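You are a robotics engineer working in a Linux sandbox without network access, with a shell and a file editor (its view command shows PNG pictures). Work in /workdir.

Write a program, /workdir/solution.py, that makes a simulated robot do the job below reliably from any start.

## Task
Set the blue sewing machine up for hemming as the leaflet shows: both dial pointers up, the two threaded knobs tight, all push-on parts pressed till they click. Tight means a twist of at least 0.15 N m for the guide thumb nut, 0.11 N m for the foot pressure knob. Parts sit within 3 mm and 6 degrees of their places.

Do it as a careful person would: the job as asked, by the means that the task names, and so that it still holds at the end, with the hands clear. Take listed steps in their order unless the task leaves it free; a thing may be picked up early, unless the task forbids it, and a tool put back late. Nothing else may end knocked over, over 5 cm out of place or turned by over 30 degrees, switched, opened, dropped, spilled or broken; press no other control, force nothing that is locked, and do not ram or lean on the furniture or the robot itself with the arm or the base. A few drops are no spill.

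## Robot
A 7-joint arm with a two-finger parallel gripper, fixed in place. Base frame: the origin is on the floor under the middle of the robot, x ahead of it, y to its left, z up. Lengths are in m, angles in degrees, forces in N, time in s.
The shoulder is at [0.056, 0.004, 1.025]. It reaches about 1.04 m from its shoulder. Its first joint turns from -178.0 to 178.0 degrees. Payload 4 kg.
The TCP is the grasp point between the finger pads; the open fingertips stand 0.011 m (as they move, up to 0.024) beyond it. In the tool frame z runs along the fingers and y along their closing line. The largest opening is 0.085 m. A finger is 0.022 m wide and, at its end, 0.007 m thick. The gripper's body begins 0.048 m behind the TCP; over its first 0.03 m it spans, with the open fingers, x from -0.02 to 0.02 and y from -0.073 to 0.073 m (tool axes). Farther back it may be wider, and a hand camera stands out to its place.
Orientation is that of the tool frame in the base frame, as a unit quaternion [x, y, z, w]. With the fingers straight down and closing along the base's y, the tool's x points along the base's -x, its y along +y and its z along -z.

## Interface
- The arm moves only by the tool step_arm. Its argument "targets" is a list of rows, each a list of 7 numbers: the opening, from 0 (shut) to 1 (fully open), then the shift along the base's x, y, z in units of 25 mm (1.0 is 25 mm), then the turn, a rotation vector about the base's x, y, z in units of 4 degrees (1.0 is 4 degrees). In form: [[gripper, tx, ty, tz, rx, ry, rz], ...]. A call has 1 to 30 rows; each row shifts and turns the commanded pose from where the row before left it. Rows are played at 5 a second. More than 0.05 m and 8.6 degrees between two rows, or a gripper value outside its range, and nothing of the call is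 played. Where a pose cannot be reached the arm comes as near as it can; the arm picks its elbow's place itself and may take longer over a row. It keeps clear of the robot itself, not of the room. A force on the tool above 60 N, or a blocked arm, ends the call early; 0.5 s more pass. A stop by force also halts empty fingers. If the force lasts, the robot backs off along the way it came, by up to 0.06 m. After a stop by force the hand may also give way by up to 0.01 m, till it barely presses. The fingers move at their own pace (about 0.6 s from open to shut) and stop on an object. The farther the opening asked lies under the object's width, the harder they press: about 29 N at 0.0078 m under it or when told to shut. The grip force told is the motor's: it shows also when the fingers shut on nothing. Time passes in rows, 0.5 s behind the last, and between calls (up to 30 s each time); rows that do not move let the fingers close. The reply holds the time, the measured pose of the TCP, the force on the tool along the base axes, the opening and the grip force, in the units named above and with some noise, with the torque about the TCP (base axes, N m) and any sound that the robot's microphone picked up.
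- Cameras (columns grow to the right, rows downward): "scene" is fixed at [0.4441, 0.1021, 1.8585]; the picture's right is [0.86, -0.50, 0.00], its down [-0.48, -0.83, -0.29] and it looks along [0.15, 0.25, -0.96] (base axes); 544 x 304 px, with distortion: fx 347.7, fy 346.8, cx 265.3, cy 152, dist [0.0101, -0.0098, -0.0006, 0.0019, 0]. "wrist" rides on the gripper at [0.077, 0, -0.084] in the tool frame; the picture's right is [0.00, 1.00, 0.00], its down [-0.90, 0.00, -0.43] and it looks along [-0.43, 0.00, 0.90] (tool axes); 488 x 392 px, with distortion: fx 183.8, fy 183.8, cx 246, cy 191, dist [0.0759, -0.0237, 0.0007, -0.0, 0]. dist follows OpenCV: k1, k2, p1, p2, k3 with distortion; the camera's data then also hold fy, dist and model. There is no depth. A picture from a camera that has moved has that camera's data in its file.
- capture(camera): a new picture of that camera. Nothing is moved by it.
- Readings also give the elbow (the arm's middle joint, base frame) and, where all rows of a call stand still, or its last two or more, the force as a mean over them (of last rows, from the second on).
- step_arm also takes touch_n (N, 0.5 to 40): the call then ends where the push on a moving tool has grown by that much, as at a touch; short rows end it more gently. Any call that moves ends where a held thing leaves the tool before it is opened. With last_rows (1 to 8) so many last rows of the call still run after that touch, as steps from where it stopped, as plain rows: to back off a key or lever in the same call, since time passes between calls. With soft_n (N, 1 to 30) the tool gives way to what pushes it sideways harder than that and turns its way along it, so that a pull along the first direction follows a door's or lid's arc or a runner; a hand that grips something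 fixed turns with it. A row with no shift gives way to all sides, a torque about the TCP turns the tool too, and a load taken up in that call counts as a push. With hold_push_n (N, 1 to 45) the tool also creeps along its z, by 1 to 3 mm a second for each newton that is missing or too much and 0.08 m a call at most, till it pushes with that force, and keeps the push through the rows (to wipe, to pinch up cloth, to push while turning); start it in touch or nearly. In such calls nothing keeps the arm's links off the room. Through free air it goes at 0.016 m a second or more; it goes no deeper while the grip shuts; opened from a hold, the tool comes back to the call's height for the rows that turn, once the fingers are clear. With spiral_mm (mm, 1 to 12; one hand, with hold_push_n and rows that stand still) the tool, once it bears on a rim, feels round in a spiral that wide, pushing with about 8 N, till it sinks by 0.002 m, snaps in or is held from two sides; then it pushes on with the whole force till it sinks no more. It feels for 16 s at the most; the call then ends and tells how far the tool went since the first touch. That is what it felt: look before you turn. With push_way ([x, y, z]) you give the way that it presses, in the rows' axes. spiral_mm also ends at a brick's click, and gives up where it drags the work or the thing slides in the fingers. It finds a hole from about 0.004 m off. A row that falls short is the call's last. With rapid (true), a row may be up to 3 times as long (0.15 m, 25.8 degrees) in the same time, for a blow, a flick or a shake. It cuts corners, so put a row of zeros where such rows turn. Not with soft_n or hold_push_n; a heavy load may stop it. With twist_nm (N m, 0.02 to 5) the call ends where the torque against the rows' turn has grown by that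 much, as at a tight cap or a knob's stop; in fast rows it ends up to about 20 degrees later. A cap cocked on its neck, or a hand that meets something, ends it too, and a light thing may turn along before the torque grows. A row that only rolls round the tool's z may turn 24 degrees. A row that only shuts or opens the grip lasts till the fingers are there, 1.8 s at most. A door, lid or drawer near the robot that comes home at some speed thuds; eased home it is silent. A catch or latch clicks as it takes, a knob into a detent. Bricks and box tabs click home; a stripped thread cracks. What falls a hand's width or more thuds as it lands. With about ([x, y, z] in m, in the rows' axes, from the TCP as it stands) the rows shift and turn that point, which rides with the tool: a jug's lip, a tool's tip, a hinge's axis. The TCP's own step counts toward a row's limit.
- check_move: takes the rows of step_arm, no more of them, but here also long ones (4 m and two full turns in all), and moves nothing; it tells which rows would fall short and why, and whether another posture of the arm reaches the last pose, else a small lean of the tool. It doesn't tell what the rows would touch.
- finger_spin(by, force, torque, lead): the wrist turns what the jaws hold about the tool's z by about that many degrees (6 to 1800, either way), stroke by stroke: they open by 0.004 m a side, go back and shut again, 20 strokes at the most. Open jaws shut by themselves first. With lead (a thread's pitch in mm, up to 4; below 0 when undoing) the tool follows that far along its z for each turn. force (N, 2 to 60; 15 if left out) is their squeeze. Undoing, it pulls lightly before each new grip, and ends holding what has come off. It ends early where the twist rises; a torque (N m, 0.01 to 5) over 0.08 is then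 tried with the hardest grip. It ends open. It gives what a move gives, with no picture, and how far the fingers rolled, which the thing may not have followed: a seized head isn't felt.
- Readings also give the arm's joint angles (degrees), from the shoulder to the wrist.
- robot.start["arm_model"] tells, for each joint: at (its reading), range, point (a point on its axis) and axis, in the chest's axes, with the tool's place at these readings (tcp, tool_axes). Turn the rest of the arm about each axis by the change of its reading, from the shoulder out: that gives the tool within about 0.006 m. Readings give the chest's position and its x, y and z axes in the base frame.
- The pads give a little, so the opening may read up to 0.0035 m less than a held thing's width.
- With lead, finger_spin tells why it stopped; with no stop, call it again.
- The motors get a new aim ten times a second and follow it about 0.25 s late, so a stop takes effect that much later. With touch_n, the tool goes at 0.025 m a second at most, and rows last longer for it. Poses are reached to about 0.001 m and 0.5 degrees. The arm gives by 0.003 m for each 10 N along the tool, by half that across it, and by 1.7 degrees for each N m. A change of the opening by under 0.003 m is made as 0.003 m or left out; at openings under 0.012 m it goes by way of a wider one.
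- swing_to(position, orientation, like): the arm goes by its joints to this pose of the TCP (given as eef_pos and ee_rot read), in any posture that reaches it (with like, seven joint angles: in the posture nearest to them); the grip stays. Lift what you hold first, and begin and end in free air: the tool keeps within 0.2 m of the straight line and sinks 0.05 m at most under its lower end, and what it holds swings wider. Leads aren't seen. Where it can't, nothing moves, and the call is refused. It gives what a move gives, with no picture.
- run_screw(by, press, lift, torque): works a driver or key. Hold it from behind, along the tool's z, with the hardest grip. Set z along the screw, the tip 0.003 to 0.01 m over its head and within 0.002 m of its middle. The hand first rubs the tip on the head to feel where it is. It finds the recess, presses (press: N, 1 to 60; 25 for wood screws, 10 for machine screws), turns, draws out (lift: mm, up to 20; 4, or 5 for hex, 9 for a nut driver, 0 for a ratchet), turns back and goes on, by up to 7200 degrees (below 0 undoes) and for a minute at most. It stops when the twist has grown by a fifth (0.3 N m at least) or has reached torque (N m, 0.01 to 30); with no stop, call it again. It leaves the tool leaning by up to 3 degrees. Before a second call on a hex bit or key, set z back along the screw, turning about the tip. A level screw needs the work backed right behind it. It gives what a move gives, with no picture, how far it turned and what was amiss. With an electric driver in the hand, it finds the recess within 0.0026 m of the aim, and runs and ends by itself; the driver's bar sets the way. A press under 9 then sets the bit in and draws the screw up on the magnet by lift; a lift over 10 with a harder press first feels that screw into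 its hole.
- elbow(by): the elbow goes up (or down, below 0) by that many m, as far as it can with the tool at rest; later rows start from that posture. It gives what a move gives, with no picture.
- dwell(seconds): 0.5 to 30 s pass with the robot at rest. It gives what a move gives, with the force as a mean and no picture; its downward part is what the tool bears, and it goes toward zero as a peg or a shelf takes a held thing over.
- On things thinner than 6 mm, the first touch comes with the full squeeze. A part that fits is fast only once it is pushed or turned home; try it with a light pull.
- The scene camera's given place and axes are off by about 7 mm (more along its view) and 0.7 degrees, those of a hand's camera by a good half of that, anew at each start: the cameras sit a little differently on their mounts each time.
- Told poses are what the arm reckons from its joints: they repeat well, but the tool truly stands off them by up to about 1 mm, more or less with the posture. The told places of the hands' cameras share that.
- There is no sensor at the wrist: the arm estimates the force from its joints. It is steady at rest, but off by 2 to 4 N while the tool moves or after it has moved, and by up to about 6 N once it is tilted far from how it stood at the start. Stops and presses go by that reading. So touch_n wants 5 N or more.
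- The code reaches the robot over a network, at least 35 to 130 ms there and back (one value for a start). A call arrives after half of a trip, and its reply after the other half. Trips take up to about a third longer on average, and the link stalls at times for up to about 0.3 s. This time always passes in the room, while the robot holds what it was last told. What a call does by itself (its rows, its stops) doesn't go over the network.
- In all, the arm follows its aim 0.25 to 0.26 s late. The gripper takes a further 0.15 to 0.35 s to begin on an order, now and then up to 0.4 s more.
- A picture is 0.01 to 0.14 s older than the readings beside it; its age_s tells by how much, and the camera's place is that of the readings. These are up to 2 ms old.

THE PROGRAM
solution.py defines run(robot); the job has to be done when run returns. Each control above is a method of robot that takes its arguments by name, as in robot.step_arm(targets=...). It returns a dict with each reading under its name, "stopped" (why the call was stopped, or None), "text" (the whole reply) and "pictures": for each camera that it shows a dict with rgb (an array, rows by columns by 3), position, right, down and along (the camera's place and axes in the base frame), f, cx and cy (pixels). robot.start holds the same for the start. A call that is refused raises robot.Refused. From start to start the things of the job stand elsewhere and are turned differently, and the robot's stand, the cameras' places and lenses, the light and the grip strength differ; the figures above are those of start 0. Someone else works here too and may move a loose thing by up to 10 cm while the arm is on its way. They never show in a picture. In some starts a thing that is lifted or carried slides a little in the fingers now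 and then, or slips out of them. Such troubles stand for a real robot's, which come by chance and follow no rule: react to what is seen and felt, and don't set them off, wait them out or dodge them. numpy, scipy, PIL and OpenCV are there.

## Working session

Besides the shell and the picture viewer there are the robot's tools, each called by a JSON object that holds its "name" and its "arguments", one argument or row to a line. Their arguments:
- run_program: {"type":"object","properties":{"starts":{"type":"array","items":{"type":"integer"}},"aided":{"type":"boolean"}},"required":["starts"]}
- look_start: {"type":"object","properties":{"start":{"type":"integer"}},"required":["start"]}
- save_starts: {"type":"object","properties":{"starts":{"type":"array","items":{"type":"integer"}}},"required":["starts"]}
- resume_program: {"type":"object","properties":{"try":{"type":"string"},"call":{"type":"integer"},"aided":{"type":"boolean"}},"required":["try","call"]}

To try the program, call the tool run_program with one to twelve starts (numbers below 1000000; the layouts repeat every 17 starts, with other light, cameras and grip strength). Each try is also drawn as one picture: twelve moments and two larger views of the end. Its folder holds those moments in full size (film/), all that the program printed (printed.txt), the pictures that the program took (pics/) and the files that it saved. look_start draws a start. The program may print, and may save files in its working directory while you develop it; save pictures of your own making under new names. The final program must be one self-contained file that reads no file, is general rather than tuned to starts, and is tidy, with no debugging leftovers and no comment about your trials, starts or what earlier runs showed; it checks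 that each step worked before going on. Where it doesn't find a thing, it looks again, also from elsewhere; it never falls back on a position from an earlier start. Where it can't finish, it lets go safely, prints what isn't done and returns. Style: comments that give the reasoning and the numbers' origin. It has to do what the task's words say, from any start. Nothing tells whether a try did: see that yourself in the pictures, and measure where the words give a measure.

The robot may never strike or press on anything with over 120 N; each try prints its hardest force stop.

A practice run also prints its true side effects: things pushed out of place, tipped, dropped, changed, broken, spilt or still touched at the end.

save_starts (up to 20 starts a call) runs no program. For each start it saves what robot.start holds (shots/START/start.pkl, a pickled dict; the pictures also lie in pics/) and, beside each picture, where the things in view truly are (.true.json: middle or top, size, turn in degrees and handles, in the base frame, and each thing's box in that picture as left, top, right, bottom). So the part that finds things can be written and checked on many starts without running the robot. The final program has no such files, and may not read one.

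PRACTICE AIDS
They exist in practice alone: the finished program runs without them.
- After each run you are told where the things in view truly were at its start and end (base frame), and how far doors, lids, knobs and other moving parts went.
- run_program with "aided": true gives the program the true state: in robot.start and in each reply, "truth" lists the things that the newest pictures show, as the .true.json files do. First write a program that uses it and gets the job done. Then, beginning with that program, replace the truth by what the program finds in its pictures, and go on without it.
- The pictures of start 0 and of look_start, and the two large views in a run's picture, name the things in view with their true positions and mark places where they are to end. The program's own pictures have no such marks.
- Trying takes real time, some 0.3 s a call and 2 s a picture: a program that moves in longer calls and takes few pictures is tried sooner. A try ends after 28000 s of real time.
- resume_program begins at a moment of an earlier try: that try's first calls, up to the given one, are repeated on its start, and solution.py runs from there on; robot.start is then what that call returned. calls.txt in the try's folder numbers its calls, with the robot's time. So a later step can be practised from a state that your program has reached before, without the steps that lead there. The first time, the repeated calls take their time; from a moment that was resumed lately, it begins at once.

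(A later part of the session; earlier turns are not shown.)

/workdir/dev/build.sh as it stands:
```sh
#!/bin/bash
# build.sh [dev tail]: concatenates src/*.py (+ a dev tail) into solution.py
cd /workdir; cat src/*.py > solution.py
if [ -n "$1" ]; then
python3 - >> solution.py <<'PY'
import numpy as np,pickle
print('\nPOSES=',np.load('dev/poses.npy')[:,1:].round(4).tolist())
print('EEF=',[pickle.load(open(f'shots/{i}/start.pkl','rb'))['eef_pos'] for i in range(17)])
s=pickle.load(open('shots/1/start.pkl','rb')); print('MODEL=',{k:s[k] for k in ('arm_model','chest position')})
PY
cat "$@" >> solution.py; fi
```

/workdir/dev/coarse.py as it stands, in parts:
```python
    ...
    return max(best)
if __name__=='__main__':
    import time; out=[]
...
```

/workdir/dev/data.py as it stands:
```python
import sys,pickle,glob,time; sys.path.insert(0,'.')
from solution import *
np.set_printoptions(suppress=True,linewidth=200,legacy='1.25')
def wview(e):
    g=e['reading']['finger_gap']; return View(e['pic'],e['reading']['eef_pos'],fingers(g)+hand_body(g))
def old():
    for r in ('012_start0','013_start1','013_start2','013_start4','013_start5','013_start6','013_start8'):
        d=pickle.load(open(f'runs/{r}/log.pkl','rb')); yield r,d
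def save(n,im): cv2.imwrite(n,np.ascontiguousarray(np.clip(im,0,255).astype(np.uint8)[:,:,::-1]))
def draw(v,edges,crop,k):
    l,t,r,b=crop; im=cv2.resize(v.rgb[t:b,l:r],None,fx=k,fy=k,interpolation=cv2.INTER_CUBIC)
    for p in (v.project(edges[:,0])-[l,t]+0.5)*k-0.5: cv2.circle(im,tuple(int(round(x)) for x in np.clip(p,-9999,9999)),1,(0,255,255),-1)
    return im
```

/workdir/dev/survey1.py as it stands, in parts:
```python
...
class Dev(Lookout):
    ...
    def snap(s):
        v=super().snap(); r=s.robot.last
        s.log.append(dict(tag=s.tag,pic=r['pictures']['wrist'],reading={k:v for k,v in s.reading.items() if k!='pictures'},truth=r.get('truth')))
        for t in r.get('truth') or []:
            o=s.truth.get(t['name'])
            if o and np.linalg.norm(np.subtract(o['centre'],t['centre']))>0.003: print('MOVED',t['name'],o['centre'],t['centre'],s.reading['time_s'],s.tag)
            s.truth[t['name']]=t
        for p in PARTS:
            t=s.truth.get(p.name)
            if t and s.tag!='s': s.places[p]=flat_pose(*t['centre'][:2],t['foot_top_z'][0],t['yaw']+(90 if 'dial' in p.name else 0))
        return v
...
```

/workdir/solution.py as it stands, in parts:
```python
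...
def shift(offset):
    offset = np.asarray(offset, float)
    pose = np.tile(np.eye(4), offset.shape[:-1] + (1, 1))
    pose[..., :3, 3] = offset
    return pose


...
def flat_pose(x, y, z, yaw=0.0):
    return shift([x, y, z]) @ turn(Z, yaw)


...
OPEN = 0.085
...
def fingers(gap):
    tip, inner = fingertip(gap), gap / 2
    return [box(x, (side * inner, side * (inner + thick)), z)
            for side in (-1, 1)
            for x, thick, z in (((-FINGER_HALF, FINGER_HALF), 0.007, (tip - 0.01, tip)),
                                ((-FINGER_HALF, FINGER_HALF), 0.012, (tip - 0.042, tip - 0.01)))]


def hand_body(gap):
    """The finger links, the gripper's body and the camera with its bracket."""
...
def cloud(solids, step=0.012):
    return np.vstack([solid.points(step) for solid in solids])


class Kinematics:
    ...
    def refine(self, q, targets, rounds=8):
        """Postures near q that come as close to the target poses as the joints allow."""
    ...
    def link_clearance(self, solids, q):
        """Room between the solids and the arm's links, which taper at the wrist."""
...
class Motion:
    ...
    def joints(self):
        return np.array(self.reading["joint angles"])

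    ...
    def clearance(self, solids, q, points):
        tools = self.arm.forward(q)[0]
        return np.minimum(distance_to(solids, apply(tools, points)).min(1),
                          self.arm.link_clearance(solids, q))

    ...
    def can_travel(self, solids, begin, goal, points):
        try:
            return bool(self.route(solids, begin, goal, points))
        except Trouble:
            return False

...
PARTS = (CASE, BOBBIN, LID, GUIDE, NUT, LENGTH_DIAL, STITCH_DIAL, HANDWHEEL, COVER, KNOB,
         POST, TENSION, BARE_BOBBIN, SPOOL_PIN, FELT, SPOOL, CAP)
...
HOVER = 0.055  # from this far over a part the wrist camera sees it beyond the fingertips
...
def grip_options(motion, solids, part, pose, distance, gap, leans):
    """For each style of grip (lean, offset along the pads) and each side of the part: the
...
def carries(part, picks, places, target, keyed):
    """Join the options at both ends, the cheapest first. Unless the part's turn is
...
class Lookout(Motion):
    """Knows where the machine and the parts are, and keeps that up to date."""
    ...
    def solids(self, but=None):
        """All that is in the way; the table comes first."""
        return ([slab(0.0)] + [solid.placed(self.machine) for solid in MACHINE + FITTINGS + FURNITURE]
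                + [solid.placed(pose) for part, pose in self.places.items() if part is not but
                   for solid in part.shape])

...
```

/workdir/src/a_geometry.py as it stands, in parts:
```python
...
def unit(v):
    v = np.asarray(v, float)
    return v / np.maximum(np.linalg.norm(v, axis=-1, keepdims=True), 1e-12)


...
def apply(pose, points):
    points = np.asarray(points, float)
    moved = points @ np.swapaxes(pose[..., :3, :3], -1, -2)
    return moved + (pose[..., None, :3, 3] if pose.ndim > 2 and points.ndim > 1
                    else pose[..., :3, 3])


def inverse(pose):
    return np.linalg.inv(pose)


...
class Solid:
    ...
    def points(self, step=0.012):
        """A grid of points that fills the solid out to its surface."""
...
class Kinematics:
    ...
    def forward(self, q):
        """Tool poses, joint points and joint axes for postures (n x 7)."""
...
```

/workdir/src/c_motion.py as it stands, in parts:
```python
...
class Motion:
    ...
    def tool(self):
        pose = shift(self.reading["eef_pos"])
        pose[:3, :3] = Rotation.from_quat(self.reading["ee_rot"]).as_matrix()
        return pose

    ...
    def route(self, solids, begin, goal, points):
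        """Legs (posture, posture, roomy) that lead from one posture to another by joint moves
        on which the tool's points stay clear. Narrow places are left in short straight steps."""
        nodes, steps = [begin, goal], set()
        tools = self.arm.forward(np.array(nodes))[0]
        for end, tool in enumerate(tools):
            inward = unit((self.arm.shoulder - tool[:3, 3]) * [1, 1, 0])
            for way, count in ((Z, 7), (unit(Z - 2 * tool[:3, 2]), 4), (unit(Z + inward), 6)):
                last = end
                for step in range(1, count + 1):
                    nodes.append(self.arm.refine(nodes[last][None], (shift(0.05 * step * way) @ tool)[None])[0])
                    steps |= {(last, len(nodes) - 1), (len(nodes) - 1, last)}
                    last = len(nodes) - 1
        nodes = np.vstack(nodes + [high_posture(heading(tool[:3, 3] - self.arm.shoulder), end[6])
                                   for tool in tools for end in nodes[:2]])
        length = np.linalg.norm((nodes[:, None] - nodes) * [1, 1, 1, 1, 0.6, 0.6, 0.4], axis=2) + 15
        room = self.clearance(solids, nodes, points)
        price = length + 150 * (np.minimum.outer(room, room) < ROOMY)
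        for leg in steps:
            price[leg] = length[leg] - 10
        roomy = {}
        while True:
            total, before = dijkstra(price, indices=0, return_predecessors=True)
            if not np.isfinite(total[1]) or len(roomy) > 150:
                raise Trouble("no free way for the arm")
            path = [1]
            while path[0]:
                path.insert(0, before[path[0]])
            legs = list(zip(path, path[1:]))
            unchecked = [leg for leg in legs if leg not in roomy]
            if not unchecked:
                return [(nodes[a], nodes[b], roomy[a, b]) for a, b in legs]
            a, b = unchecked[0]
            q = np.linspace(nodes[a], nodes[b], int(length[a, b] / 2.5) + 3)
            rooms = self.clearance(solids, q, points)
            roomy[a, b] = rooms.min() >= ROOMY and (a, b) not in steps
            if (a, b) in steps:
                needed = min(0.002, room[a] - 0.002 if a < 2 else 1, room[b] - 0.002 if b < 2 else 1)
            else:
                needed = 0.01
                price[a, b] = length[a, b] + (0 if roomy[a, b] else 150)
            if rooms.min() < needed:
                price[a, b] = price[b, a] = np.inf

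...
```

{"name": "run_program", "arguments": {
  "starts": [17,18,19,20,21,22,23,24,25,26,27,28],
  "aided": true
}}

```text
start 17: the program ran to its end; ended at 351 s after 168 calls; force stops 0; side effects: none; picture: runs/028_start17/film.png
truly, at the start (base frame, m): bobbin case middle [0.5, 0.193, 0.747], turned -52.0 degrees; wound bobbin middle [0.316, 0.232, 0.746], turned -114.0 degrees; hem guide middle [0.282, 0.324, 0.748], turned -43.0 degrees; top cover middle [0.442, 0.152, 0.746], turned -45.0 degrees; spool felt middle [0.361, 0.395, 0.754], turned -45.0 degrees; hemming thread spool middle [0.757, 0.159, 0.768], turned -158.0 degrees; bare steel bobbin middle [0.621, 0.072, 0.746], turned 153.0 degrees; bobbin cover middle [0.314, 0.442, 0.758], turned -45.0 degrees; guide thumb nut middle [0.614, 0.414, 0.745], turned -27.0 degrees; stitch dial middle [0.649, 0.008, 0.749], turned -11.0 degrees; length dial middle [0.703, 0.099, 0.749], turned -109.0 degrees; small handwheel middle [0.825, 0.207, 0.751], turned 77.0 degrees; foot pressure knob middle [0.366, 0.284, 0.749], turned -101.0 degrees; thread guide post middle [0.356, 0.491, 0.766], turned -45.0 degrees; tension wheel middle [0.35, 0.156, 0.747], turned 55.0 degrees; spool pin middle [0.406, 0.442, 0.791], turned -45.0 degrees
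truly, at the end (base frame, m): bobbin case middle [0.5, 0.193, 0.747], turned -52.0 degrees; wound bobbin middle [0.316, 0.232, 0.746], turned -114.0 degrees; hem guide middle [0.282, 0.324, 0.748], turned -43.0 degrees; top cover middle [0.442, 0.152, 0.746], turned -45.0 degrees; spool felt middle [0.361, 0.395, 0.754], turned -45.0 degrees; hemming thread spool middle [0.757, 0.159, 0.768], turned -158.0 degrees; bare steel bobbin middle [0.621, 0.072, 0.746], turned 153.0 degrees; bobbin cover middle [0.314, 0.442, 0.758], turned -45.0 degrees; guide thumb nut middle [0.614, 0.414, 0.745], turned -27.0 degrees; stitch dial middle [0.649, 0.008, 0.749], turned -11.0 degrees; length dial middle [0.703, 0.099, 0.749], turned -109.0 degrees; small handwheel middle [0.825, 0.207, 0.751], turned 77.0 degrees; foot pressure knob middle [0.366, 0.284, 0.749], turned -101.0 degrees; thread guide post middle [0.356, 0.491, 0.766], turned -45.0 degrees; spool pin middle [0.406, 0.442, 0.791], turned -45.0 degrees; spool cap middle [0.704, 0.391, 0.747], turned 150.0 degrees
machine [0.6196 0.2779] -44.91 [ 1.1  0.6 -6.5] 14 115.5
length dial no free way for the arm
missing spool cap
350.9

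start 18: the program ran to its end; ended at 332 s after 167 calls; force stops 0; side effects: none; picture: runs/028_start18/film.png
truly, at the start (base frame, m): bobbin case middle [0.272, 0.641, 0.747], turned -111.0 degrees; wound bobbin middle [0.116, 0.405, 0.746], turned -151.0 degrees; hem guide middle [0.061, 0.329, 0.748], turned 165.0 degrees; top cover middle [0.288, 0.307, 0.746], turned -3.0 degrees; spool felt middle [0.12, 0.492, 0.754], turned -12.0 degrees; hemming thread spool middle [0.551, 0.577, 0.768], turned -22.0 degrees; bare steel bobbin middle [0.683, 0.282, 0.746], turned 56.0 degrees; bobbin cover middle [0.056, 0.506, 0.758], turned -12.0 degrees; guide thumb nut middle [0.454, 0.36, 0.745], turned -141.0 degrees; stitch dial middle [0.581, 0.459, 0.749], turned 73.0 degrees; length dial middle [0.675, 0.444, 0.749], turned 116.0 degrees; small handwheel middle [0.583, 0.664, 0.751], turned -126.0 degrees; foot pressure knob middle [0.356, 0.376, 0.749], turned 166.0 degrees; thread guide post middle [0.064, 0.57, 0.766], turned -12.0 degrees; tension wheel middle [0.538, 0.385, 0.747], turned 67.0 degrees; spool pin middle [0.132, 0.556, 0.791], turned -12.0 degrees
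truly, at the end (base frame, m): bobbin case middle [0.272, 0.641, 0.747], turned -111.0 degrees; wound bobbin middle [0.116, 0.405, 0.746], turned -151.0 degrees; hem guide middle [0.061, 0.329, 0.748], turned 165.0 degrees; top cover middle [0.288, 0.307, 0.746], turned -3.0 degrees; spool felt middle [0.12, 0.492, 0.754], turned -12.0 degrees; hemming thread spool middle [0.551, 0.577, 0.768], turned -22.0 degrees; bare steel bobbin middle [0.683, 0.282, 0.746], turned 56.0 degrees; bobbin cover middle [0.056, 0.506, 0.758], turned -12.0 degrees; guide thumb nut middle [0.454, 0.36, 0.745], turned -141.0 degrees; stitch dial middle [0.581, 0.459, 0.749], turned 73.0 degrees; length dial middle [0.675, 0.444, 0.749], turned 116.0 degrees; small handwheel middle [0.583, 0.664, 0.751], turned -126.0 degrees; foot pressure knob middle [0.356, 0.376, 0.749], turned 166.0 degrees; thread guide post middle [0.064, 0.57, 0.766], turned -12.0 degrees; tension wheel middle [0.538, 0.385, 0.747], turned 67.0 degrees; spool pin middle [0.132, 0.556, 0.791], turned -12.0 degrees
machine [0.3931 0.5342] -0.05 [ 0.5 -0.9 -2.6] 14 105.8
bobbin case no free way for the arm
tension wheel no free way for the arm
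no grip hemming thread spool
missing spool cap
332.0

start 19: the program ran to its end; ended at 356 s after 174 calls; force stops 0; side effects: none; picture: runs/028_start19/film.png
truly, at the start (base frame, m): bobbin case middle [0.676, -0.115, 0.747], turned 28.0 degrees; wound bobbin middle [0.265, -0.351, 0.746], turned 118.0 degrees; hem guide middle [0.536, -0.086, 0.748], turned -107.0 degrees; top cover middle [0.202, -0.288, 0.746], turned -133.0 degrees; spool felt middle [0.593, -0.306, 0.754], turned -113.0 degrees; hemming thread spool middle [0.288, -0.68, 0.768], turned -70.0 degrees; bare steel bobbin middle [0.191, -0.53, 0.746], turned -46.0 degrees; bobbin cover middle [0.619, -0.245, 0.758], turned -113.0 degrees; guide thumb nut middle [0.31, -0.15, 0.745], turned 120.0 degrees; stitch dial middle [0.279, -0.585, 0.749], turned -37.0 degrees; length dial middle [0.105, -0.58, 0.749], turned 4.0 degrees; small handwheel middle [0.483, -0.543, 0.751], turned -65.0 degrees; foot pressure knob middle [0.122, -0.492, 0.749], turned 117.0 degrees; thread guide post middle [0.681, -0.266, 0.766], turned -113.0 degrees; tension wheel middle [0.31, -0.296, 0.747], turned -70.0 degrees; spool pin middle [0.653, -0.331, 0.791], turned -113.0 degrees
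truly, at the end (base frame, m): bobbin case middle [0.676, -0.115, 0.747], turned 28.0 degrees; hem guide middle [0.536, -0.086, 0.748], turned -107.0 degrees; top cover middle [0.202, -0.288, 0.746], turned -133.0 degrees; spool felt middle [0.593, -0.306, 0.754], turned -113.0 degrees; hemming thread spool middle [0.288, -0.68, 0.768], turned -70.0 degrees; bobbin cover middle [0.619, -0.245, 0.758], turned -113.0 degrees; guide thumb nut middle [0.31, -0.15, 0.745], turned 120.0 degrees; stitch dial middle [0.279, -0.585, 0.749], turned -37.0 degrees; length dial middle [0.075, -0.51, 0.749], turned -12.0 degrees; small handwheel middle [0.483, -0.543, 0.751], turned -65.0 degrees; foot pressure knob middle [0.122, -0.492, 0.749], turned 117.0 degrees; tension wheel middle [0.31, -0.296, 0.747], turned -70.0 degrees; spool pin middle [0.653, -0.331, 0.791], turned -113.0 degrees; spool cap middle [0.534, -0.408, 0.747], turned 139.0 degrees; leaflet middle [0.703, -0.618, 1.043], turned -135.0 degrees
machine [ 0.3841 -0.4444] -135.03 [ 3.4 -0.8 -1.6] 14 113.6
MOVED length dial [0.105, -0.58, 0.749] [0.075, -0.51, 0.749] 195.7 stitch dial
small handwheel no free way for the arm
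thread guide post no free way for the arm
no grip spool cap
355.9

start 20: the program ran to its end; ended at 338 s after 169 calls; force stops 0; side effects: none; picture: runs/028_start20/film.png
truly, at the start (base frame, m): bobbin case middle [0.31, 0.59, 0.747], turned 103.0 degrees; wound bobbin middle [0.671, 0.384, 0.746], turned -95.0 degrees; hem guide middle [0.247, 0.33, 0.748], turned -177.0 degrees; top cover middle [0.442, 0.152, 0.746], turned -45.0 degrees; spool felt middle [0.396, 0.41, 0.754], turned -25.0 degrees; hemming thread spool middle [0.576, 0.067, 0.768], turned -87.0 degrees; bare steel bobbin middle [0.584, 0.001, 0.746], turned 144.0 degrees; bobbin cover middle [0.336, 0.438, 0.758], turned -25.0 degrees; guide thumb nut middle [0.402, 0.103, 0.745], turned -134.0 degrees; stitch dial middle [0.85, 0.134, 0.749], turned 105.0 degrees; length dial middle [0.693, 0.025, 0.749], turned -65.0 degrees; small handwheel middle [0.803, 0.308, 0.751], turned 106.0 degrees; foot pressure knob middle [0.375, 0.288, 0.749], turned -31.0 degrees; thread guide post middle [0.359, 0.499, 0.766], turned -25.0 degrees; tension wheel middle [0.735, 0.071, 0.747], turned -157.0 degrees; spool pin middle [0.423, 0.469, 0.791], turned -25.0 degrees
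truly, at the end (base frame, m): bobbin case middle [0.31, 0.59, 0.747], turned 103.0 degrees; wound bobbin middle [0.671, 0.384, 0.746], turned -95.0 degrees; hem guide middle [0.247, 0.33, 0.748], turned -177.0 degrees; top cover middle [0.442, 0.152, 0.746], turned -45.0 degrees; spool felt middle [0.396, 0.41, 0.754], turned -25.0 degrees; hemming thread spool middle [0.576, 0.067, 0.768], turned -87.0 degrees; bare steel bobbin middle [0.584, 0.001, 0.746], turned 144.0 degrees; bobbin cover middle [0.336, 0.438, 0.758], turned -25.0 degrees; guide thumb nut middle [0.402, 0.103, 0.745], turned -134.0 degrees; stitch dial middle [0.85, 0.134, 0.749], turned 105.0 degrees; length dial middle [0.693, 0.025, 0.749], turned -65.0 degrees; small handwheel middle [0.803, 0.308, 0.751], turned 106.0 degrees; foot pressure knob middle [0.375, 0.288, 0.749], turned -31.0 degrees; thread guide post middle [0.359, 0.499, 0.766], turned -25.0 degrees; tension wheel middle [0.735, 0.071, 0.747], turned -157.0 degrees; spool pin middle [0.423, 0.469, 0.791], turned -25.0 degrees
machine [0.6197 0.2755] -45.15 [-1.   3.3  1.9] 14 113.0
wound bobbin no free way for the arm
tension wheel no free way for the arm
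338.4

start 21: the program ran to its end; ended at 354 s after 176 calls; force stops 0; side effects: none; picture: runs/028_start21/film.png
truly, at the start (base frame, m): bobbin case middle [0.357, 0.036, 0.747], turned -74.0 degrees; wound bobbin middle [0.705, 0.085, 0.746], turned 3.0 degrees; hem guide middle [0.372, -0.049, 0.748], turned 32.0 degrees; top cover middle [0.37, -0.305, 0.746], turned -90.0 degrees; spool felt middle [0.618, -0.098, 0.754], turned -111.0 degrees; hemming thread spool middle [0.406, -0.552, 0.768], turned 69.0 degrees; bare steel bobbin middle [0.31, -0.557, 0.746], turned 123.0 degrees; bobbin cover middle [0.642, -0.036, 0.758], turned -111.0 degrees; guide thumb nut middle [0.537, 0.075, 0.745], turned 44.0 degrees; stitch dial middle [0.49, -0.549, 0.749], turned 83.0 degrees; length dial middle [0.57, -0.58, 0.749], turned 73.0 degrees; small handwheel middle [0.703, -0.485, 0.751], turned 142.0 degrees; foot pressure knob middle [0.431, -0.336, 0.749], turned -24.0 degrees; thread guide post middle [0.704, -0.055, 0.766], turned -111.0 degrees; tension wheel middle [0.383, -0.456, 0.747], turned 70.0 degrees; spool pin middle [0.68, -0.12, 0.791], turned -111.0 degrees
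truly, at the end (base frame, m): wound bobbin middle [0.705, 0.085, 0.746], turned 3.0 degrees; hem guide middle [0.372, -0.049, 0.748], turned 32.0 degrees; top cover middle [0.37, -0.305, 0.746], turned -90.0 degrees; spool felt middle [0.618, -0.098, 0.754], turned -111.0 degrees; hemming thread spool middle [0.406, -0.552, 0.768], turned 69.0 degrees; bare steel bobbin middle [0.31, -0.557, 0.746], turned 123.0 degrees; bobbin cover middle [0.642, -0.036, 0.758], turned -111.0 degrees; stitch dial middle [0.49, -0.549, 0.749], turned 83.0 degrees; length dial middle [0.642, -0.624, 0.749], turned 74.0 degrees; small handwheel middle [0.703, -0.485, 0.751], turned 142.0 degrees; foot pressure knob middle [0.431, -0.336, 0.749], turned -24.0 degrees; thread guide post middle [0.704, -0.055, 0.766], turned -111.0 degrees; tension wheel middle [0.383, -0.456, 0.747], turned 70.0 degrees; spool pin middle [0.68, -0.12, 0.791], turned -111.0 degrees; spool cap middle [0.698, -0.212, 0.747], turned 102.0 degrees; pin rack middle [0.655, -0.073, 0.749], turned -111.0 degrees
machine [ 0.5849 -0.3414] -89.96 [ 3.3  6.3 -2.3] 14 105.7
MOVED length dial [0.57, -0.58, 0.749] [0.642, -0.624, 0.749] 185.7 stitch dial
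no grip small handwheel
354.0

start 22: the program ran to its end; ended at 385 s after 163 calls; force stops 0; side effects: none; picture: runs/028_start22/film.png
truly, at the start (base frame, m): bobbin case middle [0.613, -0.312, 0.747], turned -133.0 degrees; wound bobbin middle [0.784, -0.088, 0.746], turned -81.0 degrees; hem guide middle [0.563, 0.046, 0.748], turned -35.0 degrees; top cover middle [0.386, -0.063, 0.746], turned -122.0 degrees; spool felt middle [0.636, -0.134, 0.754], turned -154.0 degrees; hemming thread spool middle [0.394, -0.602, 0.768], turned 170.0 degrees; bare steel bobbin middle [0.229, -0.232, 0.746], turned 50.0 degrees; bobbin cover middle [0.696, -0.105, 0.758], turned -154.0 degrees; guide thumb nut middle [0.606, -0.233, 0.745], turned 53.0 degrees; stitch dial middle [0.575, -0.37, 0.749], turned 71.0 degrees; length dial middle [0.154, -0.316, 0.749], turned -87.0 degrees; small handwheel middle [0.237, -0.457, 0.751], turned -140.0 degrees; foot pressure knob middle [0.498, -0.438, 0.749], turned 65.0 degrees; thread guide post middle [0.729, -0.161, 0.766], turned -154.0 degrees; tension wheel middle [0.257, -0.356, 0.747], turned 153.0 degrees; spool pin middle [0.666, -0.192, 0.791], turned -154.0 degrees
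truly, at the end (base frame, m): bobbin case middle [0.613, -0.312, 0.747], turned -133.0 degrees; wound bobbin middle [0.784, -0.088, 0.746], turned -81.0 degrees; hem guide middle [0.563, 0.046, 0.748], turned -35.0 degrees; top cover middle [0.386, -0.063, 0.746], turned -122.0 degrees; spool felt middle [0.636, -0.134, 0.754], turned -154.0 degrees; hemming thread spool middle [0.394, -0.602, 0.768], turned 170.0 degrees; bare steel bobbin middle [0.229, -0.232, 0.746], turned 50.0 degrees; bobbin cover middle [0.696, -0.105, 0.758], turned -154.0 degrees; guide thumb nut middle [0.606, -0.233, 0.745], turned 53.0 degrees; stitch dial middle [0.575, -0.37, 0.749], turned 71.0 degrees; length dial middle [0.154, -0.316, 0.749], turned -87.0 degrees; small handwheel middle [0.237, -0.457, 0.751], turned -140.0 degrees; foot pressure knob middle [0.498, -0.438, 0.749], turned 65.0 degrees; thread guide post middle [0.729, -0.161, 0.766], turned -154.0 degrees; tension wheel middle [0.257, -0.356, 0.747], turned 153.0 degrees; spool pin middle [0.666, -0.192, 0.791], turned -154.0 degrees
machine [ 0.4552 -0.3023] -134.96 [ 1.9  2.  -0.7] 14 122.9
no grip guide thumb nut
stitch dial no free way for the arm
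foot pressure knob no free way for the arm
missing spool cap
385.0

start 23: the program ran to its end; ended at 383 s after 178 calls; force stops 0; side effects: none; picture: runs/028_start23/film.png
truly, at the start (base frame, m): bobbin case middle [0.274, 0.448, 0.747], turned 118.0 degrees; wound bobbin middle [0.681, 0.261, 0.746], turned -21.0 degrees; hem guide middle [0.431, 0.646, 0.748], turned 38.0 degrees; top cover middle [0.31, 0.237, 0.746], turned 80.0 degrees; spool felt middle [0.495, 0.468, 0.754], turned -108.0 degrees; hemming thread spool middle [0.69, 0.042, 0.768], turned 95.0 degrees; bare steel bobbin middle [0.587, 0.006, 0.746], turned -147.0 degrees; bobbin cover middle [0.515, 0.531, 0.758], turned -108.0 degrees; guide thumb nut middle [0.639, 0.342, 0.745], turned 153.0 degrees; stitch dial middle [0.486, 0.014, 0.749], turned 146.0 degrees; length dial middle [0.352, 0.029, 0.749], turned -136.0 degrees; small handwheel middle [0.437, -0.071, 0.751], turned -43.0 degrees; foot pressure knob middle [0.339, -0.036, 0.749], turned 170.0 degrees; thread guide post middle [0.578, 0.516, 0.766], turned -108.0 degrees; tension wheel middle [0.389, 0.148, 0.747], turned 107.0 degrees; spool pin middle [0.557, 0.449, 0.791], turned -108.0 degrees
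truly, at the end (base frame, m): bobbin case middle [0.274, 0.448, 0.747], turned 118.0 degrees; wound bobbin middle [0.681, 0.261, 0.746], turned -21.0 degrees; hem guide middle [0.431, 0.646, 0.748], turned 38.0 degrees; top cover middle [0.31, 0.237, 0.746], turned 80.0 degrees; spool felt middle [0.495, 0.468, 0.754], turned -108.0 degrees; hemming thread spool middle [0.69, 0.042, 0.768], turned 95.0 degrees; bare steel bobbin middle [0.587, 0.006, 0.746], turned -147.0 degrees; bobbin cover middle [0.515, 0.531, 0.758], turned -108.0 degrees; guide thumb nut middle [0.639, 0.342, 0.745], turned 153.0 degrees; length dial middle [0.352, 0.029, 0.749], turned -136.0 degrees; foot pressure knob middle [0.339, -0.036, 0.749], turned 170.0 degrees; tension wheel middle [0.389, 0.148, 0.747], turned 107.0 degrees; spool pin middle [0.557, 0.449, 0.791], turned -108.0 degrees; spool cap middle [0.649, 0.211, 0.747], turned -101.0 degrees; leaflet middle [0.884, 0.31, 1.043], turned -90.0 degrees; pin rack middle [0.529, 0.495, 0.749], turned -108.0 degrees
machine [0.5353 0.2079] -90.05 [-4.   0.8  4.6] 14 135.6
wound bobbin no free way for the arm
hemming thread spool no free way for the arm
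382.9

start 24: the program ran to its end; ended at 317 s after 160 calls; force stops 0; side effects: none; picture: runs/028_start24/film.png
truly, at the start (base frame, m): bobbin case middle [0.484, 0.52, 0.747], turned 119.0 degrees; wound bobbin middle [0.162, 0.487, 0.746], turned 167.0 degrees; hem guide middle [0.203, 0.309, 0.748], turned 153.0 degrees; top cover middle [0.406, 0.183, 0.746], turned -45.0 degrees; spool felt middle [0.309, 0.464, 0.754], turned -38.0 degrees; hemming thread spool middle [0.71, 0.284, 0.768], turned 80.0 degrees; bare steel bobbin middle [0.493, 0.019, 0.746], turned -33.0 degrees; bobbin cover middle [0.257, 0.505, 0.758], turned -38.0 degrees; guide thumb nut middle [0.165, 0.565, 0.745], turned 51.0 degrees; stitch dial middle [0.63, 0.393, 0.749], turned 70.0 degrees; length dial middle [0.673, 0.202, 0.749], turned 150.0 degrees; small handwheel middle [0.532, 0.075, 0.751], turned 38.0 degrees; foot pressure knob middle [0.61, 0.023, 0.749], turned -5.0 degrees; thread guide post middle [0.293, 0.559, 0.766], turned -38.0 degrees; tension wheel middle [0.608, 0.156, 0.747], turned 153.0 degrees; spool pin middle [0.348, 0.516, 0.791], turned -38.0 degrees
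truly, at the end (base frame, m): bobbin case middle [0.484, 0.52, 0.747], turned 119.0 degrees; wound bobbin middle [0.162, 0.487, 0.746], turned 167.0 degrees; hem guide middle [0.203, 0.309, 0.748], turned 153.0 degrees; top cover middle [0.406, 0.183, 0.746], turned -45.0 degrees; spool felt middle [0.309, 0.464, 0.754], turned -38.0 degrees; hemming thread spool middle [0.71, 0.284, 0.768], turned 80.0 degrees; bare steel bobbin middle [0.493, 0.019, 0.746], turned -33.0 degrees; bobbin cover middle [0.257, 0.505, 0.758], turned -38.0 degrees; guide thumb nut middle [0.165, 0.565, 0.745], turned 51.0 degrees; stitch dial middle [0.63, 0.393, 0.749], turned 70.0 degrees; length dial middle [0.673, 0.202, 0.749], turned 150.0 degrees; small handwheel middle [0.532, 0.075, 0.751], turned 38.0 degrees; foot pressure knob middle [0.61, 0.023, 0.749], turned -5.0 degrees; thread guide post middle [0.293, 0.559, 0.766], turned -38.0 degrees; tension wheel middle [0.608, 0.156, 0.747], turned 153.0 degrees; spool pin middle [0.348, 0.516, 0.791], turned -38.0 degrees
machine [0.514  0.3138] -44.94 [-1.4  1.6 -0.2] 14 117.8
length dial no free way for the arm
no grip top cover
thread guide post no free way for the arm
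missing spool cap
316.7

start 25: the program ran to its end; ended at 408 s after 193 calls; force stops 0; side effects: none; picture: runs/028_start25/film.png
truly, at the start (base frame, m): bobbin case middle [0.381, -0.681, 0.747], turned 180.0 degrees; wound bobbin middle [0.462, -0.387, 0.746], turned 131.0 degrees; hem guide middle [0.63, -0.437, 0.748], turned 10.0 degrees; top cover middle [0.245, -0.32, 0.746], turned -180.0 degrees; spool felt middle [0.465, -0.472, 0.754], turned -174.0 degrees; hemming thread spool middle [-0.017, -0.566, 0.768], turned -101.0 degrees; bare steel bobbin middle [0.037, -0.281, 0.746], turned -10.0 degrees; bobbin cover middle [0.53, -0.465, 0.758], turned -174.0 degrees; guide thumb nut middle [0.472, -0.24, 0.745], turned -114.0 degrees; stitch dial middle [0.066, -0.469, 0.749], turned -95.0 degrees; length dial middle [0.095, -0.657, 0.749], turned 30.0 degrees; small handwheel middle [-0.01, -0.49, 0.751], turned -103.0 degrees; foot pressure knob middle [0.038, -0.374, 0.749], turned -53.0 degrees; thread guide post middle [0.542, -0.529, 0.766], turned -174.0 degrees; tension wheel middle [0.26, -0.379, 0.747], turned -38.0 degrees; spool cap middle [0.199, -0.382, 0.747], turned 2.0 degrees
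truly, at the end (base frame, m): bobbin case middle [0.381, -0.681, 0.747], turned 180.0 degrees; top cover middle [0.245, -0.32, 0.746], turned -180.0 degrees; spool felt middle [0.465, -0.472, 0.754], turned -174.0 degrees; hemming thread spool middle [-0.017, -0.566, 0.768], turned -101.0 degrees; bare steel bobbin middle [0.037, -0.281, 0.746], turned -10.0 degrees; bobbin cover middle [0.53, -0.465, 0.758], turned -174.0 degrees; guide thumb nut middle [0.472, -0.24, 0.745], turned -114.0 degrees; stitch dial middle [0.066, -0.469, 0.749], turned -95.0 degrees; length dial middle [0.095, -0.657, 0.749], turned 30.0 degrees; small handwheel middle [-0.01, -0.49, 0.751], turned -103.0 degrees; foot pressure knob middle [0.038, -0.374, 0.749], turned -53.0 degrees; thread guide post middle [0.542, -0.529, 0.766], turned -174.0 degrees; tension wheel middle [0.26, -0.379, 0.747], turned -38.0 degrees; spool pin middle [0.473, -0.537, 0.791], turned -174.0 degrees; spool cap middle [0.199, -0.382, 0.747], turned 2.0 degrees; pin rack middle [0.503, -0.493, 0.749], turned -174.0 degrees
machine [ 0.2073 -0.5352] -179.97 [ 2.2  0.6 -1.9] 15 148.7
hemming thread spool no free way for the arm
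407.6

start 26: the program ran to its end; ended at 393 s after 153 calls; force stops 0; side effects: none; picture: runs/028_start26/film.png
truly, at the start (base frame, m): bobbin case middle [0.741, 0.134, 0.747], turned 91.0 degrees; wound bobbin middle [0.467, 0.485, 0.746], turned -142.0 degrees; hem guide middle [0.396, 0.387, 0.748], turned -65.0 degrees; top cover middle [0.426, 0.208, 0.746], turned -94.0 degrees; spool felt middle [0.547, 0.424, 0.754], turned -96.0 degrees; hemming thread spool middle [0.412, 0.045, 0.768], turned 12.0 degrees; bare steel bobbin middle [0.669, -0.02, 0.746], turned 42.0 degrees; bobbin cover middle [0.554, 0.49, 0.758], turned -96.0 degrees; guide thumb nut middle [0.35, 0.487, 0.745], turned 101.0 degrees; stitch dial middle [0.333, 0.225, 0.749], turned -5.0 degrees; length dial middle [0.398, -0.049, 0.749], turned 168.0 degrees; small handwheel middle [0.592, -0.029, 0.751], turned 11.0 degrees; foot pressure knob middle [0.336, -0.022, 0.749], turned 171.0 degrees; thread guide post middle [0.619, 0.487, 0.766], turned -96.0 degrees; tension wheel middle [0.465, -0.111, 0.747], turned -144.0 degrees; spool pin middle [0.611, 0.418, 0.791], turned -96.0 degrees
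truly, at the end (base frame, m): bobbin case middle [0.741, 0.134, 0.747], turned 91.0 degrees; wound bobbin middle [0.467, 0.485, 0.746], turned -142.0 degrees; hem guide middle [0.396, 0.387, 0.748], turned -65.0 degrees; top cover middle [0.426, 0.208, 0.746], turned -94.0 degrees; spool felt middle [0.547, 0.424, 0.754], turned -96.0 degrees; hemming thread spool middle [0.412, 0.045, 0.768], turned 12.0 degrees; bare steel bobbin middle [0.669, -0.02, 0.746], turned 42.0 degrees; bobbin cover middle [0.554, 0.49, 0.758], turned -96.0 degrees; guide thumb nut middle [0.35, 0.487, 0.745], turned 101.0 degrees; stitch dial middle [0.333, 0.225, 0.749], turned -5.0 degrees; length dial middle [0.398, -0.049, 0.749], turned 168.0 degrees; small handwheel middle [0.592, -0.029, 0.751], turned 11.0 degrees; foot pressure knob middle [0.336, -0.022, 0.749], turned 171.0 degrees; thread guide post middle [0.619, 0.487, 0.766], turned -96.0 degrees; tension wheel middle [0.465, -0.111, 0.747], turned -144.0 degrees; spool cap middle [0.71, 0.213, 0.747], turned -165.0 degrees
machine [0.5847 0.1572] -89.96 [ 0.6 -0.2 -3.5] 14 122.7
no grip bobbin case
no grip top cover
spool cap no free way for the arm
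392.4

start 27: the program ran to its end; ended at 315 s after 153 calls; force stops 0; side effects: none; picture: runs/028_start27/film.png
truly, at the start (base frame, m): bobbin case middle [0.088, 0.564, 0.747], turned 23.0 degrees; wound bobbin middle [0.23, 0.834, 0.746], turned -99.0 degrees; hem guide middle [0.058, 0.742, 0.748], turned -74.0 degrees; top cover middle [0.264, 0.419, 0.746], turned -27.0 degrees; spool felt middle [0.199, 0.603, 0.754], turned -28.0 degrees; hemming thread spool middle [0.508, 0.606, 0.768], turned 4.0 degrees; bare steel bobbin middle [0.593, 0.442, 0.746], turned 121.0 degrees; bobbin cover middle [0.141, 0.634, 0.758], turned -28.0 degrees; guide thumb nut middle [0.125, 0.515, 0.745], turned -48.0 degrees; stitch dial middle [0.527, 0.388, 0.751], turned 138.0 degrees; length dial middle [0.44, 0.209, 0.749], turned -92.0 degrees; small handwheel middle [0.629, 0.378, 0.751], turned -67.0 degrees; foot pressure knob middle [0.424, 0.321, 0.749], turned -126.0 degrees; thread guide post middle [0.167, 0.694, 0.766], turned -28.0 degrees; tension wheel middle [0.601, 0.543, 0.747], turned -64.0 degrees; spool pin middle [0.229, 0.661, 0.791], turned -28.0 degrees
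truly, at the end (base frame, m): bobbin case middle [0.088, 0.564, 0.747], turned 23.0 degrees; wound bobbin middle [0.23, 0.834, 0.746], turned -99.0 degrees; hem guide middle [0.058, 0.742, 0.748], turned -74.0 degrees; top cover middle [0.264, 0.419, 0.746], turned -27.0 degrees; spool felt middle [0.199, 0.603, 0.754], turned -28.0 degrees; hemming thread spool middle [0.508, 0.606, 0.768], turned 4.0 degrees; bare steel bobbin middle [0.593, 0.442, 0.746], turned 121.0 degrees; bobbin cover middle [0.141, 0.634, 0.758], turned -28.0 degrees; guide thumb nut middle [0.125, 0.515, 0.745], turned -48.0 degrees; stitch dial middle [0.527, 0.388, 0.751], turned 138.0 degrees; length dial middle [0.44, 0.209, 0.749], turned -92.0 degrees; small handwheel middle [0.629, 0.378, 0.751], turned -67.0 degrees; foot pressure knob middle [0.424, 0.321, 0.749], turned -126.0 degrees; thread guide post middle [0.167, 0.694, 0.766], turned -28.0 degrees; tension wheel middle [0.601, 0.543, 0.747], turned -64.0 degrees; spool pin middle [0.229, 0.661, 0.791], turned -28.0 degrees
machine [0.4426 0.5255] -44.78 [3.8 1.  9.9] 14 111.0
no grip hem guide
tension wheel no free way for the arm
spool pin no free way for the arm
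no grip hemming thread spool
missing spool cap
314.4

start 28: the program ran to its end; ended at 318 s after 152 calls; force stops 0; side effects: none; picture: runs/028_start28/film.png
truly, at the start (base frame, m): bobbin case middle [0.502, 0.185, 0.747], turned 24.0 degrees; wound bobbin middle [0.542, 0.479, 0.746], turned -17.0 degrees; hem guide middle [0.239, 0.44, 0.748], turned 74.0 degrees; top cover middle [0.448, 0.119, 0.746], turned -41.0 degrees; spool felt middle [0.419, 0.448, 0.754], turned -46.0 degrees; hemming thread spool middle [0.708, 0.406, 0.768], turned 116.0 degrees; bare steel bobbin middle [0.803, 0.08, 0.746], turned -129.0 degrees; bobbin cover middle [0.373, 0.496, 0.758], turned -46.0 degrees; guide thumb nut middle [0.152, 0.362, 0.745], turned -32.0 degrees; stitch dial middle [0.698, -0.006, 0.749], turned -147.0 degrees; length dial middle [0.647, -0.067, 0.749], turned -76.0 degrees; small handwheel middle [0.676, 0.102, 0.751], turned -47.0 degrees; foot pressure knob middle [0.568, 0.104, 0.749], turned 47.0 degrees; thread guide post middle [0.416, 0.544, 0.766], turned -46.0 degrees; tension wheel middle [0.56, 0.008, 0.747], turned 48.0 degrees; spool pin middle [0.465, 0.494, 0.791], turned -46.0 degrees
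truly, at the end (base frame, m): bobbin case middle [0.502, 0.185, 0.747], turned 24.0 degrees; wound bobbin middle [0.542, 0.479, 0.746], turned -17.0 degrees; hem guide middle [0.239, 0.44, 0.748], turned 74.0 degrees; top cover middle [0.448, 0.119, 0.746], turned -41.0 degrees; spool felt middle [0.419, 0.448, 0.754], turned -46.0 degrees; hemming thread spool middle [0.708, 0.406, 0.768], turned 116.0 degrees; bare steel bobbin middle [0.803, 0.08, 0.746], turned -129.0 degrees; bobbin cover middle [0.373, 0.496, 0.758], turned -46.0 degrees; guide thumb nut middle [0.152, 0.362, 0.745], turned -32.0 degrees; length dial middle [0.647, -0.067, 0.749], turned -76.0 degrees; small handwheel middle [0.676, 0.102, 0.751], turned -47.0 degrees; foot pressure knob middle [0.568, 0.104, 0.749], turned 47.0 degrees; thread guide post middle [0.416, 0.544, 0.766], turned -46.0 degrees; spool pin middle [0.465, 0.494, 0.791], turned -46.0 degrees; spool cap middle [0.839, 0.287, 0.747], turned 117.0 degrees
machine [0.62   0.2778] -44.95 [ 1.1 -0.3  8.9] 14 108.5
spool pin no free way for the arm
spool felt no free way for the arm
no grip hemming thread spool
missing spool cap
318.4
```

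```bash
cd /workdir; cat > dev/p1.py <<'E'
from data import *
import solution as S
def load(n):
    f=glob.glob(f'runs/0*_start{n}/log.pkl')[0]; d=pickle.load(open(f,'rb'))
    class R: start=pickle.load(open(f'shots/{n%17}/start.pkl','rb'))
    L=Lookout(R); L.machine=d['machine']; L.mount=d['mount']
    for p in PARTS:
        t=d['truth'].get(p.name)
        if t: L.places[p]=flat_pose(*t['centre'][:2],t['foot_top_z'][0],t['yaw']+(90 if 'dial' in p.name else 0))
    return d,L
if __name__=='__main__':
  for n,name in ((17,'length dial'),(18,'bobbin case'),(18,'tension wheel'),(20,'wound bobbin'),(23,'hemming thread spool'),(28,'spool pin')):
    d,L=load(n); p=[p for p in PARTS if p.name==name][0]
    order=[q.name for q in PARTS]; prev=[e for e in d['log'] if e['tag'] not in order or order.index(e['tag'])<order.index(name)][-1]
    L.reading=prev['reading']; so=L.solids(p); op=min(OPEN,p.width+0.016); T=L.places[p]
    o=grip_options(L,so,p,T,HOVER,op,p.leans); c=carries(p,o,o,T,True)[0]
    tg=shift(HOVER*Z)@T@c.grasp; goal=L.arm.refine(c.pick_posture[None],tg[None])[0]
    pts=cloud(fingers(L.gap)+hand_body(L.gap),0.014)
    print(n,name,prev['tag'],L.gap,c.cost,L.joints.round(),goal.round(),L.clearance(L.solids(),np.array([L.joints,goal]),pts).round(3),L.arm.link_clearance(L.solids(),np.array([L.joints,goal])).round(3),L.can_travel(L.solids(),L.joints,goal,pts))
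E
python3 dev/p1.py; python3 - <<'E'
import pickle
d=pickle.load(open('/workdir/runs/028_start27/log.pkl','rb')); print(d['truth']['stitch dial']); print(list(d['truth']))
d=pickle.load(open('/workdir/runs/028_start25/log.pkl','rb')); print(d['truth']['pin rack'],d['truth']['spool pin'],d['truth']['spool cap'])
E
```

```text
17 length dial guide thumb nut 0.039 0.36734693877551017 [36. 67. -4. 34.  4. 80. 40.] [ -2.  69.   0.  33. -21.  89. 120.] [0.006 0.031] [0.026 0.042] False
18 bobbin case x 0.0851 1.9113889627448613 [ 78.  31.  -2.  90.   7.  59. -84.] [  77.   68.    0.   32.   11.   85. -114.] [0.036 0.003] [0.042 0.032] False
18 tension wheel thread guide post 0.0317 0.0 [ 90.  45.   1.  76.  -1.  59. 109.] [ 39.  53.  -0.  65.   0.  62. 133.] [0.042 0.025] [0.042 0.042] False
20 wound bobbin bobbin case 0.0485 3.1607360981411428 [  67.   56.   -1.   56.    1.   67. -114.] [ 37.  73.  -0.  21.  12.  86. -88.] [0.042 0.008] [0.042 0.041] False
23 hemming thread spool spool felt 0.0484 0.36734693877551017 [ 48.  56.   1.  56.  -0.  68. -20.] [  -6.   45.   -0.   82.  -30.   43. -104.] [0.024 0.026] [0.042 0.042] False
28 spool pin bare steel bobbin 0.036 0.0 [ 6. 64. -1. 41.  1. 63.  0.] [ 51.  54.  -0.  54.   0.  72. 113.] [0.042 0.017] [0.042 0.042] False
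{'name': 'stitch dial', 'centre': [0.527, 0.388, 0.751], 'size': [0.043, 0.043, 0.018], 'yaw': 138.0, 'tilt': 6, 'foot_top_z': [0.74, 0.762]}
['bobbin case', 'wound bobbin', 'hem guide', 'top cover', 'spool felt', 'hemming thread spool', 'bare steel bobbin', 'bobbin cover', 'guide thumb nut', 'stitch dial', 'length dial', 'small handwheel', 'foot pressure knob', 'thread guide post', 'tension wheel', 'spool pin']Traceback (most recent call last):
  File "<stdin>", line 3, in <module>
KeyError: 'pin rack'
```

```bash
cd /workdir && python3 - <<'E'
s=open('src/c_motion.py').read()
s=s.replace(" or len(roomy) > 150:",":")
s=s.replace('''            q = np.linspace(nodes[a], nodes[b], int(length[a, b] / 2.5) + 3)
            rooms = self.clearance(solids, q, points)
''','''            q = np.linspace(nodes[a], nodes[b], int(length[a, b] / 2.5) + 3)
            rooms = self.clearance(solids, q[::3], points[::5])  # a quick look rules most legs out
            if rooms.min() > 0.01 or (a, b) in steps:
                rooms = self.clearance(solids, q, points)
''')
open('src/c_motion.py','w').write(s)
s=open('dev/p1.py').read()
s=s.replace("L.can_travel(L.solids(),L.joints,goal,pts))","end=' '); t=time.time(); r=L.route(L.solids(),L.joints,goal,pts); print([x[2] for x in r],round(time.time()-t,1))")
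open('dev/p1.py','w').write(s)
E
dev/build.sh; python3 dev/p1.py
```

```text
17 length dial guide thumb nut 0.039 0.36734693877551017 [36. 67. -4. 34.  4. 80. 40.] [ -2.  69.   0.  33. -21.  89. 120.] [0.006 0.031] [0.026 0.042] [False, False, False, True, False, False] 1.7
18 bobbin case x 0.0851 1.9113889627448613 [ 78.  31.  -2.  90.   7.  59. -84.] [  77.   68.    0.   32.   11.   85. -114.] [0.036 0.003] [0.042 0.032] [True, False, False, False] 2.1
18 tension wheel thread guide post 0.0317 0.0 [ 90.  45.   1.  76.  -1.  59. 109.] [ 39.  53.  -0.  65.   0.  62. 133.] [0.042 0.025] [0.042 0.042] [True, True, False, False] 3.2
20 wound bobbin bobbin case 0.0485 3.1607360981411428 [  67.   56.   -1.   56.    1.   67. -114.] [ 37.  73.  -0.  21.  12.  86. -88.] [0.042 0.008] [0.042 0.041] Traceback (most recent call last):
  File "/workdir/dev/p1.py", line 19, in <module>
    print(n,name,prev['tag'],L.gap,c.cost,L.joints.round(),goal.round(),L.clearance(L.solids(),np.array([L.joints,goal]),pts).round(3),L.arm.link_clearance(L.solids(),np.array([L.joints,goal])).round(3),end=' '); t=time.time(); r=L.route(L.solids(),L.joints,goal,pts); print([x[2] for x in r],round(time.time()-t,1))
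                                                                                                                                                                                                                                      ~~~~~~~^^^^^^^^^^^^^^^^^^^^^^^^^^^^^^
  File "/workdir/solution.py", line 438, in route
    raise Trouble("no free way for the arm")
solution.Trouble: no free way for the arm
```

```bash
cd /workdir && cat > dev/p2.py <<'E'
from p1 import *
n,name=20,'wound bobbin'
d,L=load(n); p=[p for p in PARTS if p.name==name][0]
so=L.solids(p); op=min(OPEN,p.width+0.016); T=L.places[p]; print(apply(inverse(L.machine),T[:3,3]))
o=grip_options(L,so,p,T,HOVER,op,p.leans); c=carries(p,o,o,T,True)[0]
print({k:v[1].min().round(1) for k,v in o.items()})
tg=shift(HOVER*Z)@T@c.grasp; goal=L.arm.refine(c.pick_posture[None],tg[None])[0]; print((inverse(L.machine)@tg).round(2))
pts=cloud(fingers(.048)+hand_body(.048),0.014); so=L.solids()
inward = unit((L.arm.shoulder - tg[:3, 3]) * [1, 1, 0])
for way,count in ((Z, 7), (unit(Z - 2 * tg[:3, 2]), 4), (unit(Z + inward), 6)):
    q=goal
    for s in range(1,count+1):
        t=shift(0.05*s*way)@tg; q=L.arm.refine(q[None],t[None])[0]; f=L.arm.forward(q[None])[0][0]
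        print(s,q.round(),(apply(inverse(L.machine),f[:3,3])).round(3),L.clearance(so,q[None],pts).round(3),L.arm.link_clearance(so,q[None]).round(3))
E
python3 dev/p2.py
```

```text
[-0.04074764  0.11286787  0.        ]
{(0, 0.0): inf, (0, -0.006): inf, (0, 0.006): inf, (-12, 0.0): 1.6, (-12, -0.006): 3.5, (-12, 0.006): 3.7, (12, 0.0): 1.6, (12, -0.006): 3.7, (12, 0.006): 3.5, (-24, 0.0): 2.2, (24, 0.0): 2.2, (-36, 0.0): 2.7, (-48, 0.0): inf}
[[ 0.97 -0.08  0.21 -0.04]
 [-0.08 -1.   -0.02  0.11]
 [ 0.21  0.   -0.98  0.09]
 [ 0.    0.    0.    1.  ]]
1 [ 37.  73.   0.  11.  12.  95. -86.] [-0.043  0.113  0.136] [0.009] [0.042]
2 [ 37.  77.   2.   4.  11. 109. -83.] [-0.049  0.058  0.133] [-0.028] [0.027]
3 [ 37.  78.   4.   4.   9. 115. -81.] [-0.047  0.025  0.128] [-0.032] [0.015]
4 [ 36.  78.   6.   4.   7. 115. -79.] [-0.039  0.024  0.13 ] [-0.033] [0.006]
5 [ 35.  77.   8.   4.   5. 115. -79.] [-0.029  0.022  0.133] [-0.033] [-0.005]
6 [ 34.  77.  10.   4.   3. 115. -78.] [-0.017  0.019  0.136] [-0.031] [-0.017]
7 [ 33.  77.  12.   4.   0. 115. -79.] [-0.005  0.017  0.139] [-0.033] [-0.027]
1 [ 38.  73.   0.  11.  12.  95. -87.] [-0.05   0.114  0.136] [0.008] [0.042]
2 [ 38.  77.   2.   4.  11. 109. -84.] [-0.062  0.064  0.135] [-0.024] [0.04]
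3 [ 39.  78.   4.   4.   9. 115. -82.] [-0.066  0.03   0.13 ] [-0.033] [0.031]
4 [ 38.  77.   6.   4.   7. 115. -82.] [-0.063  0.03   0.132] [-0.032] [0.032]
1 [ 38.  62.  -0.  39.  13.  79. -90.] [-0.051  0.079  0.121] [-0.024] [0.028]
2 [ 38.  54.  -1.  50.  13.  76. -91.] [-0.059  0.044  0.157] [-0.029] [0.03]
3 [ 38.  47.  -1.  58.  13.  75. -92.] [-0.066  0.01   0.192] [-0.02] [0.042]
4 [ 38.  40.  -1.  64.  13.  76. -92.] [-0.074 -0.025  0.228] [-0.001] [0.042]
5 [ 38.  34.  -1.  69.  13.  77. -92.] [-0.081 -0.06   0.263] [0.032] [0.042]
6 [ 39.  28.  -2.  73.  13.  80. -92.] [-0.089 -0.094  0.298] [0.042] [0.042]
```

```bash
cd /workdir && python3 - <<'E'
s=open('src/c_motion.py').read()
a=s.index("        for end, tool in enumerate(tools):"); b=s.index("        nodes = np.vstack(nodes + [high")
s=s[:a]+'''        for end, tool in enumerate(tools):
            # Up, back along the hand, or, where the arm is stretched, by raising the shoulder.
            for way, count in ((Z, 7), (unit(Z - 2 * tool[:3, 2]), 4), (None, 7)):
                last = end
                for step in range(1, count + 1):
                    if way is None:
                        nodes.append(np.clip(nodes[last] + [0, -4, 0, 1, 0, 2, 0], *self.arm.range.T))
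                    else:
                        raised = shift(0.05 * step * way) @ tool
                        nodes.append(self.arm.refine(nodes[last][None], raised[None])[0])
                        if nodes[-1][3] < 12:
                            nodes.pop()
                            break
                    steps |= {(last, len(nodes) - 1), (len(nodes) - 1, last)}
                    last = len(nodes) - 1
'''+s[b:]
open('src/c_motion.py','w').write(s)
E
dev/build.sh; python3 dev/p1.py; sed -i 's/for t in robot.start.get(.truth.,\[\]): d.truth\[t\[.name.\]\]=t/&/' dev/survey1.py; dev/build.sh dev/survey1.py
```

```text
17 length dial guide thumb nut 0.039 0.36734693877551017 [36. 67. -4. 34.  4. 80. 40.] [ -2.  69.   0.  33. -21.  89. 120.] [0.006 0.031] [0.026 0.042] [False, False, False, True, True] 1.4
18 bobbin case x 0.0851 1.9113889627448613 [ 78.  31.  -2.  90.   7.  59. -84.] [  77.   68.    0.   32.   11.   85. -114.] [0.036 0.003] [0.042 0.032] [True, False, False, False] 2.4
18 tension wheel thread guide post 0.0317 0.0 [ 90.  45.   1.  76.  -1.  59. 109.] [ 39.  53.  -0.  65.   0.  62. 133.] [0.042 0.025] [0.042 0.042] [True, True, True] 2.4
20 wound bobbin bobbin case 0.0485 3.1607360981411428 [  67.   56.   -1.   56.    1.   67. -114.] [ 37.  73.  -0.  21.  12.  86. -88.] [0.042 0.008] [0.042 0.041] [True, False, False, False, False, False, False] 0.2
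23 hemming thread spool spool felt 0.0484 0.36734693877551017 [ 48.  56.   1.  56.  -0.  68. -20.] [  -6.   45.   -0.   82.  -30.   43. -104.] [0.024 0.026] [0.042 0.042] [True, True, True, False] 4.3
28 spool pin bare steel bobbin 0.036 0.0 [ 6. 64. -1. 41.  1. 63.  0.] [ 51.  54.  -0.  54.   0.  72. 113.] [0.042 0.017] [0.042 0.042] [True, True, True, False] 2.1
```

```bash
cd /workdir && python3 - <<'E'
s=open('src/c_motion.py').read()
s=s.replace('''        for leg in steps:
''','''        # A quick look a third of the way from either end rules most legs out.
        thirds = ((2 * nodes[:, None] + nodes) / 3).reshape(-1, 7)
        blocked = self.clearance(solids, thirds, points[::len(points) // 25]).reshape(price.shape) < 0.01
        price[blocked | blocked.T] = np.inf
        for leg in steps:
''')
s=s.replace('''            rooms = self.clearance(solids, q[::3], points[::5])  # a quick look rules most legs out
''','''            rooms = self.clearance(solids, q[::3], points[::5])
''')
open('src/c_motion.py','w').write(s)
E
dev/build.sh; python3 dev/p1.py | cut -c 1-30,130-; dev/build.sh dev/survey1.py
```

```text
17 length dial guide thumb nut6 0.031] [0.026 0.042] [False, False, False, True, True] 0.8
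18 bobbin case x 0.0851 1.91136 0.003] [0.042 0.032] [True, False, False, False] 2.4
18 tension wheel thread guide 025] [0.042 0.042] [True, True, True] 1.1
20 wound bobbin bobbin case 0.-88.] [0.042 0.008] [0.042 0.041] [True, False, False, False, False, False, False] 0.3
23 hemming thread spool spool    43. -104.] [0.024 0.026] [0.042 0.042] [True, True, True, False] 2.9
28 spool pin bare steel bobbin0.042] [True, True, True, False] 1.1
```

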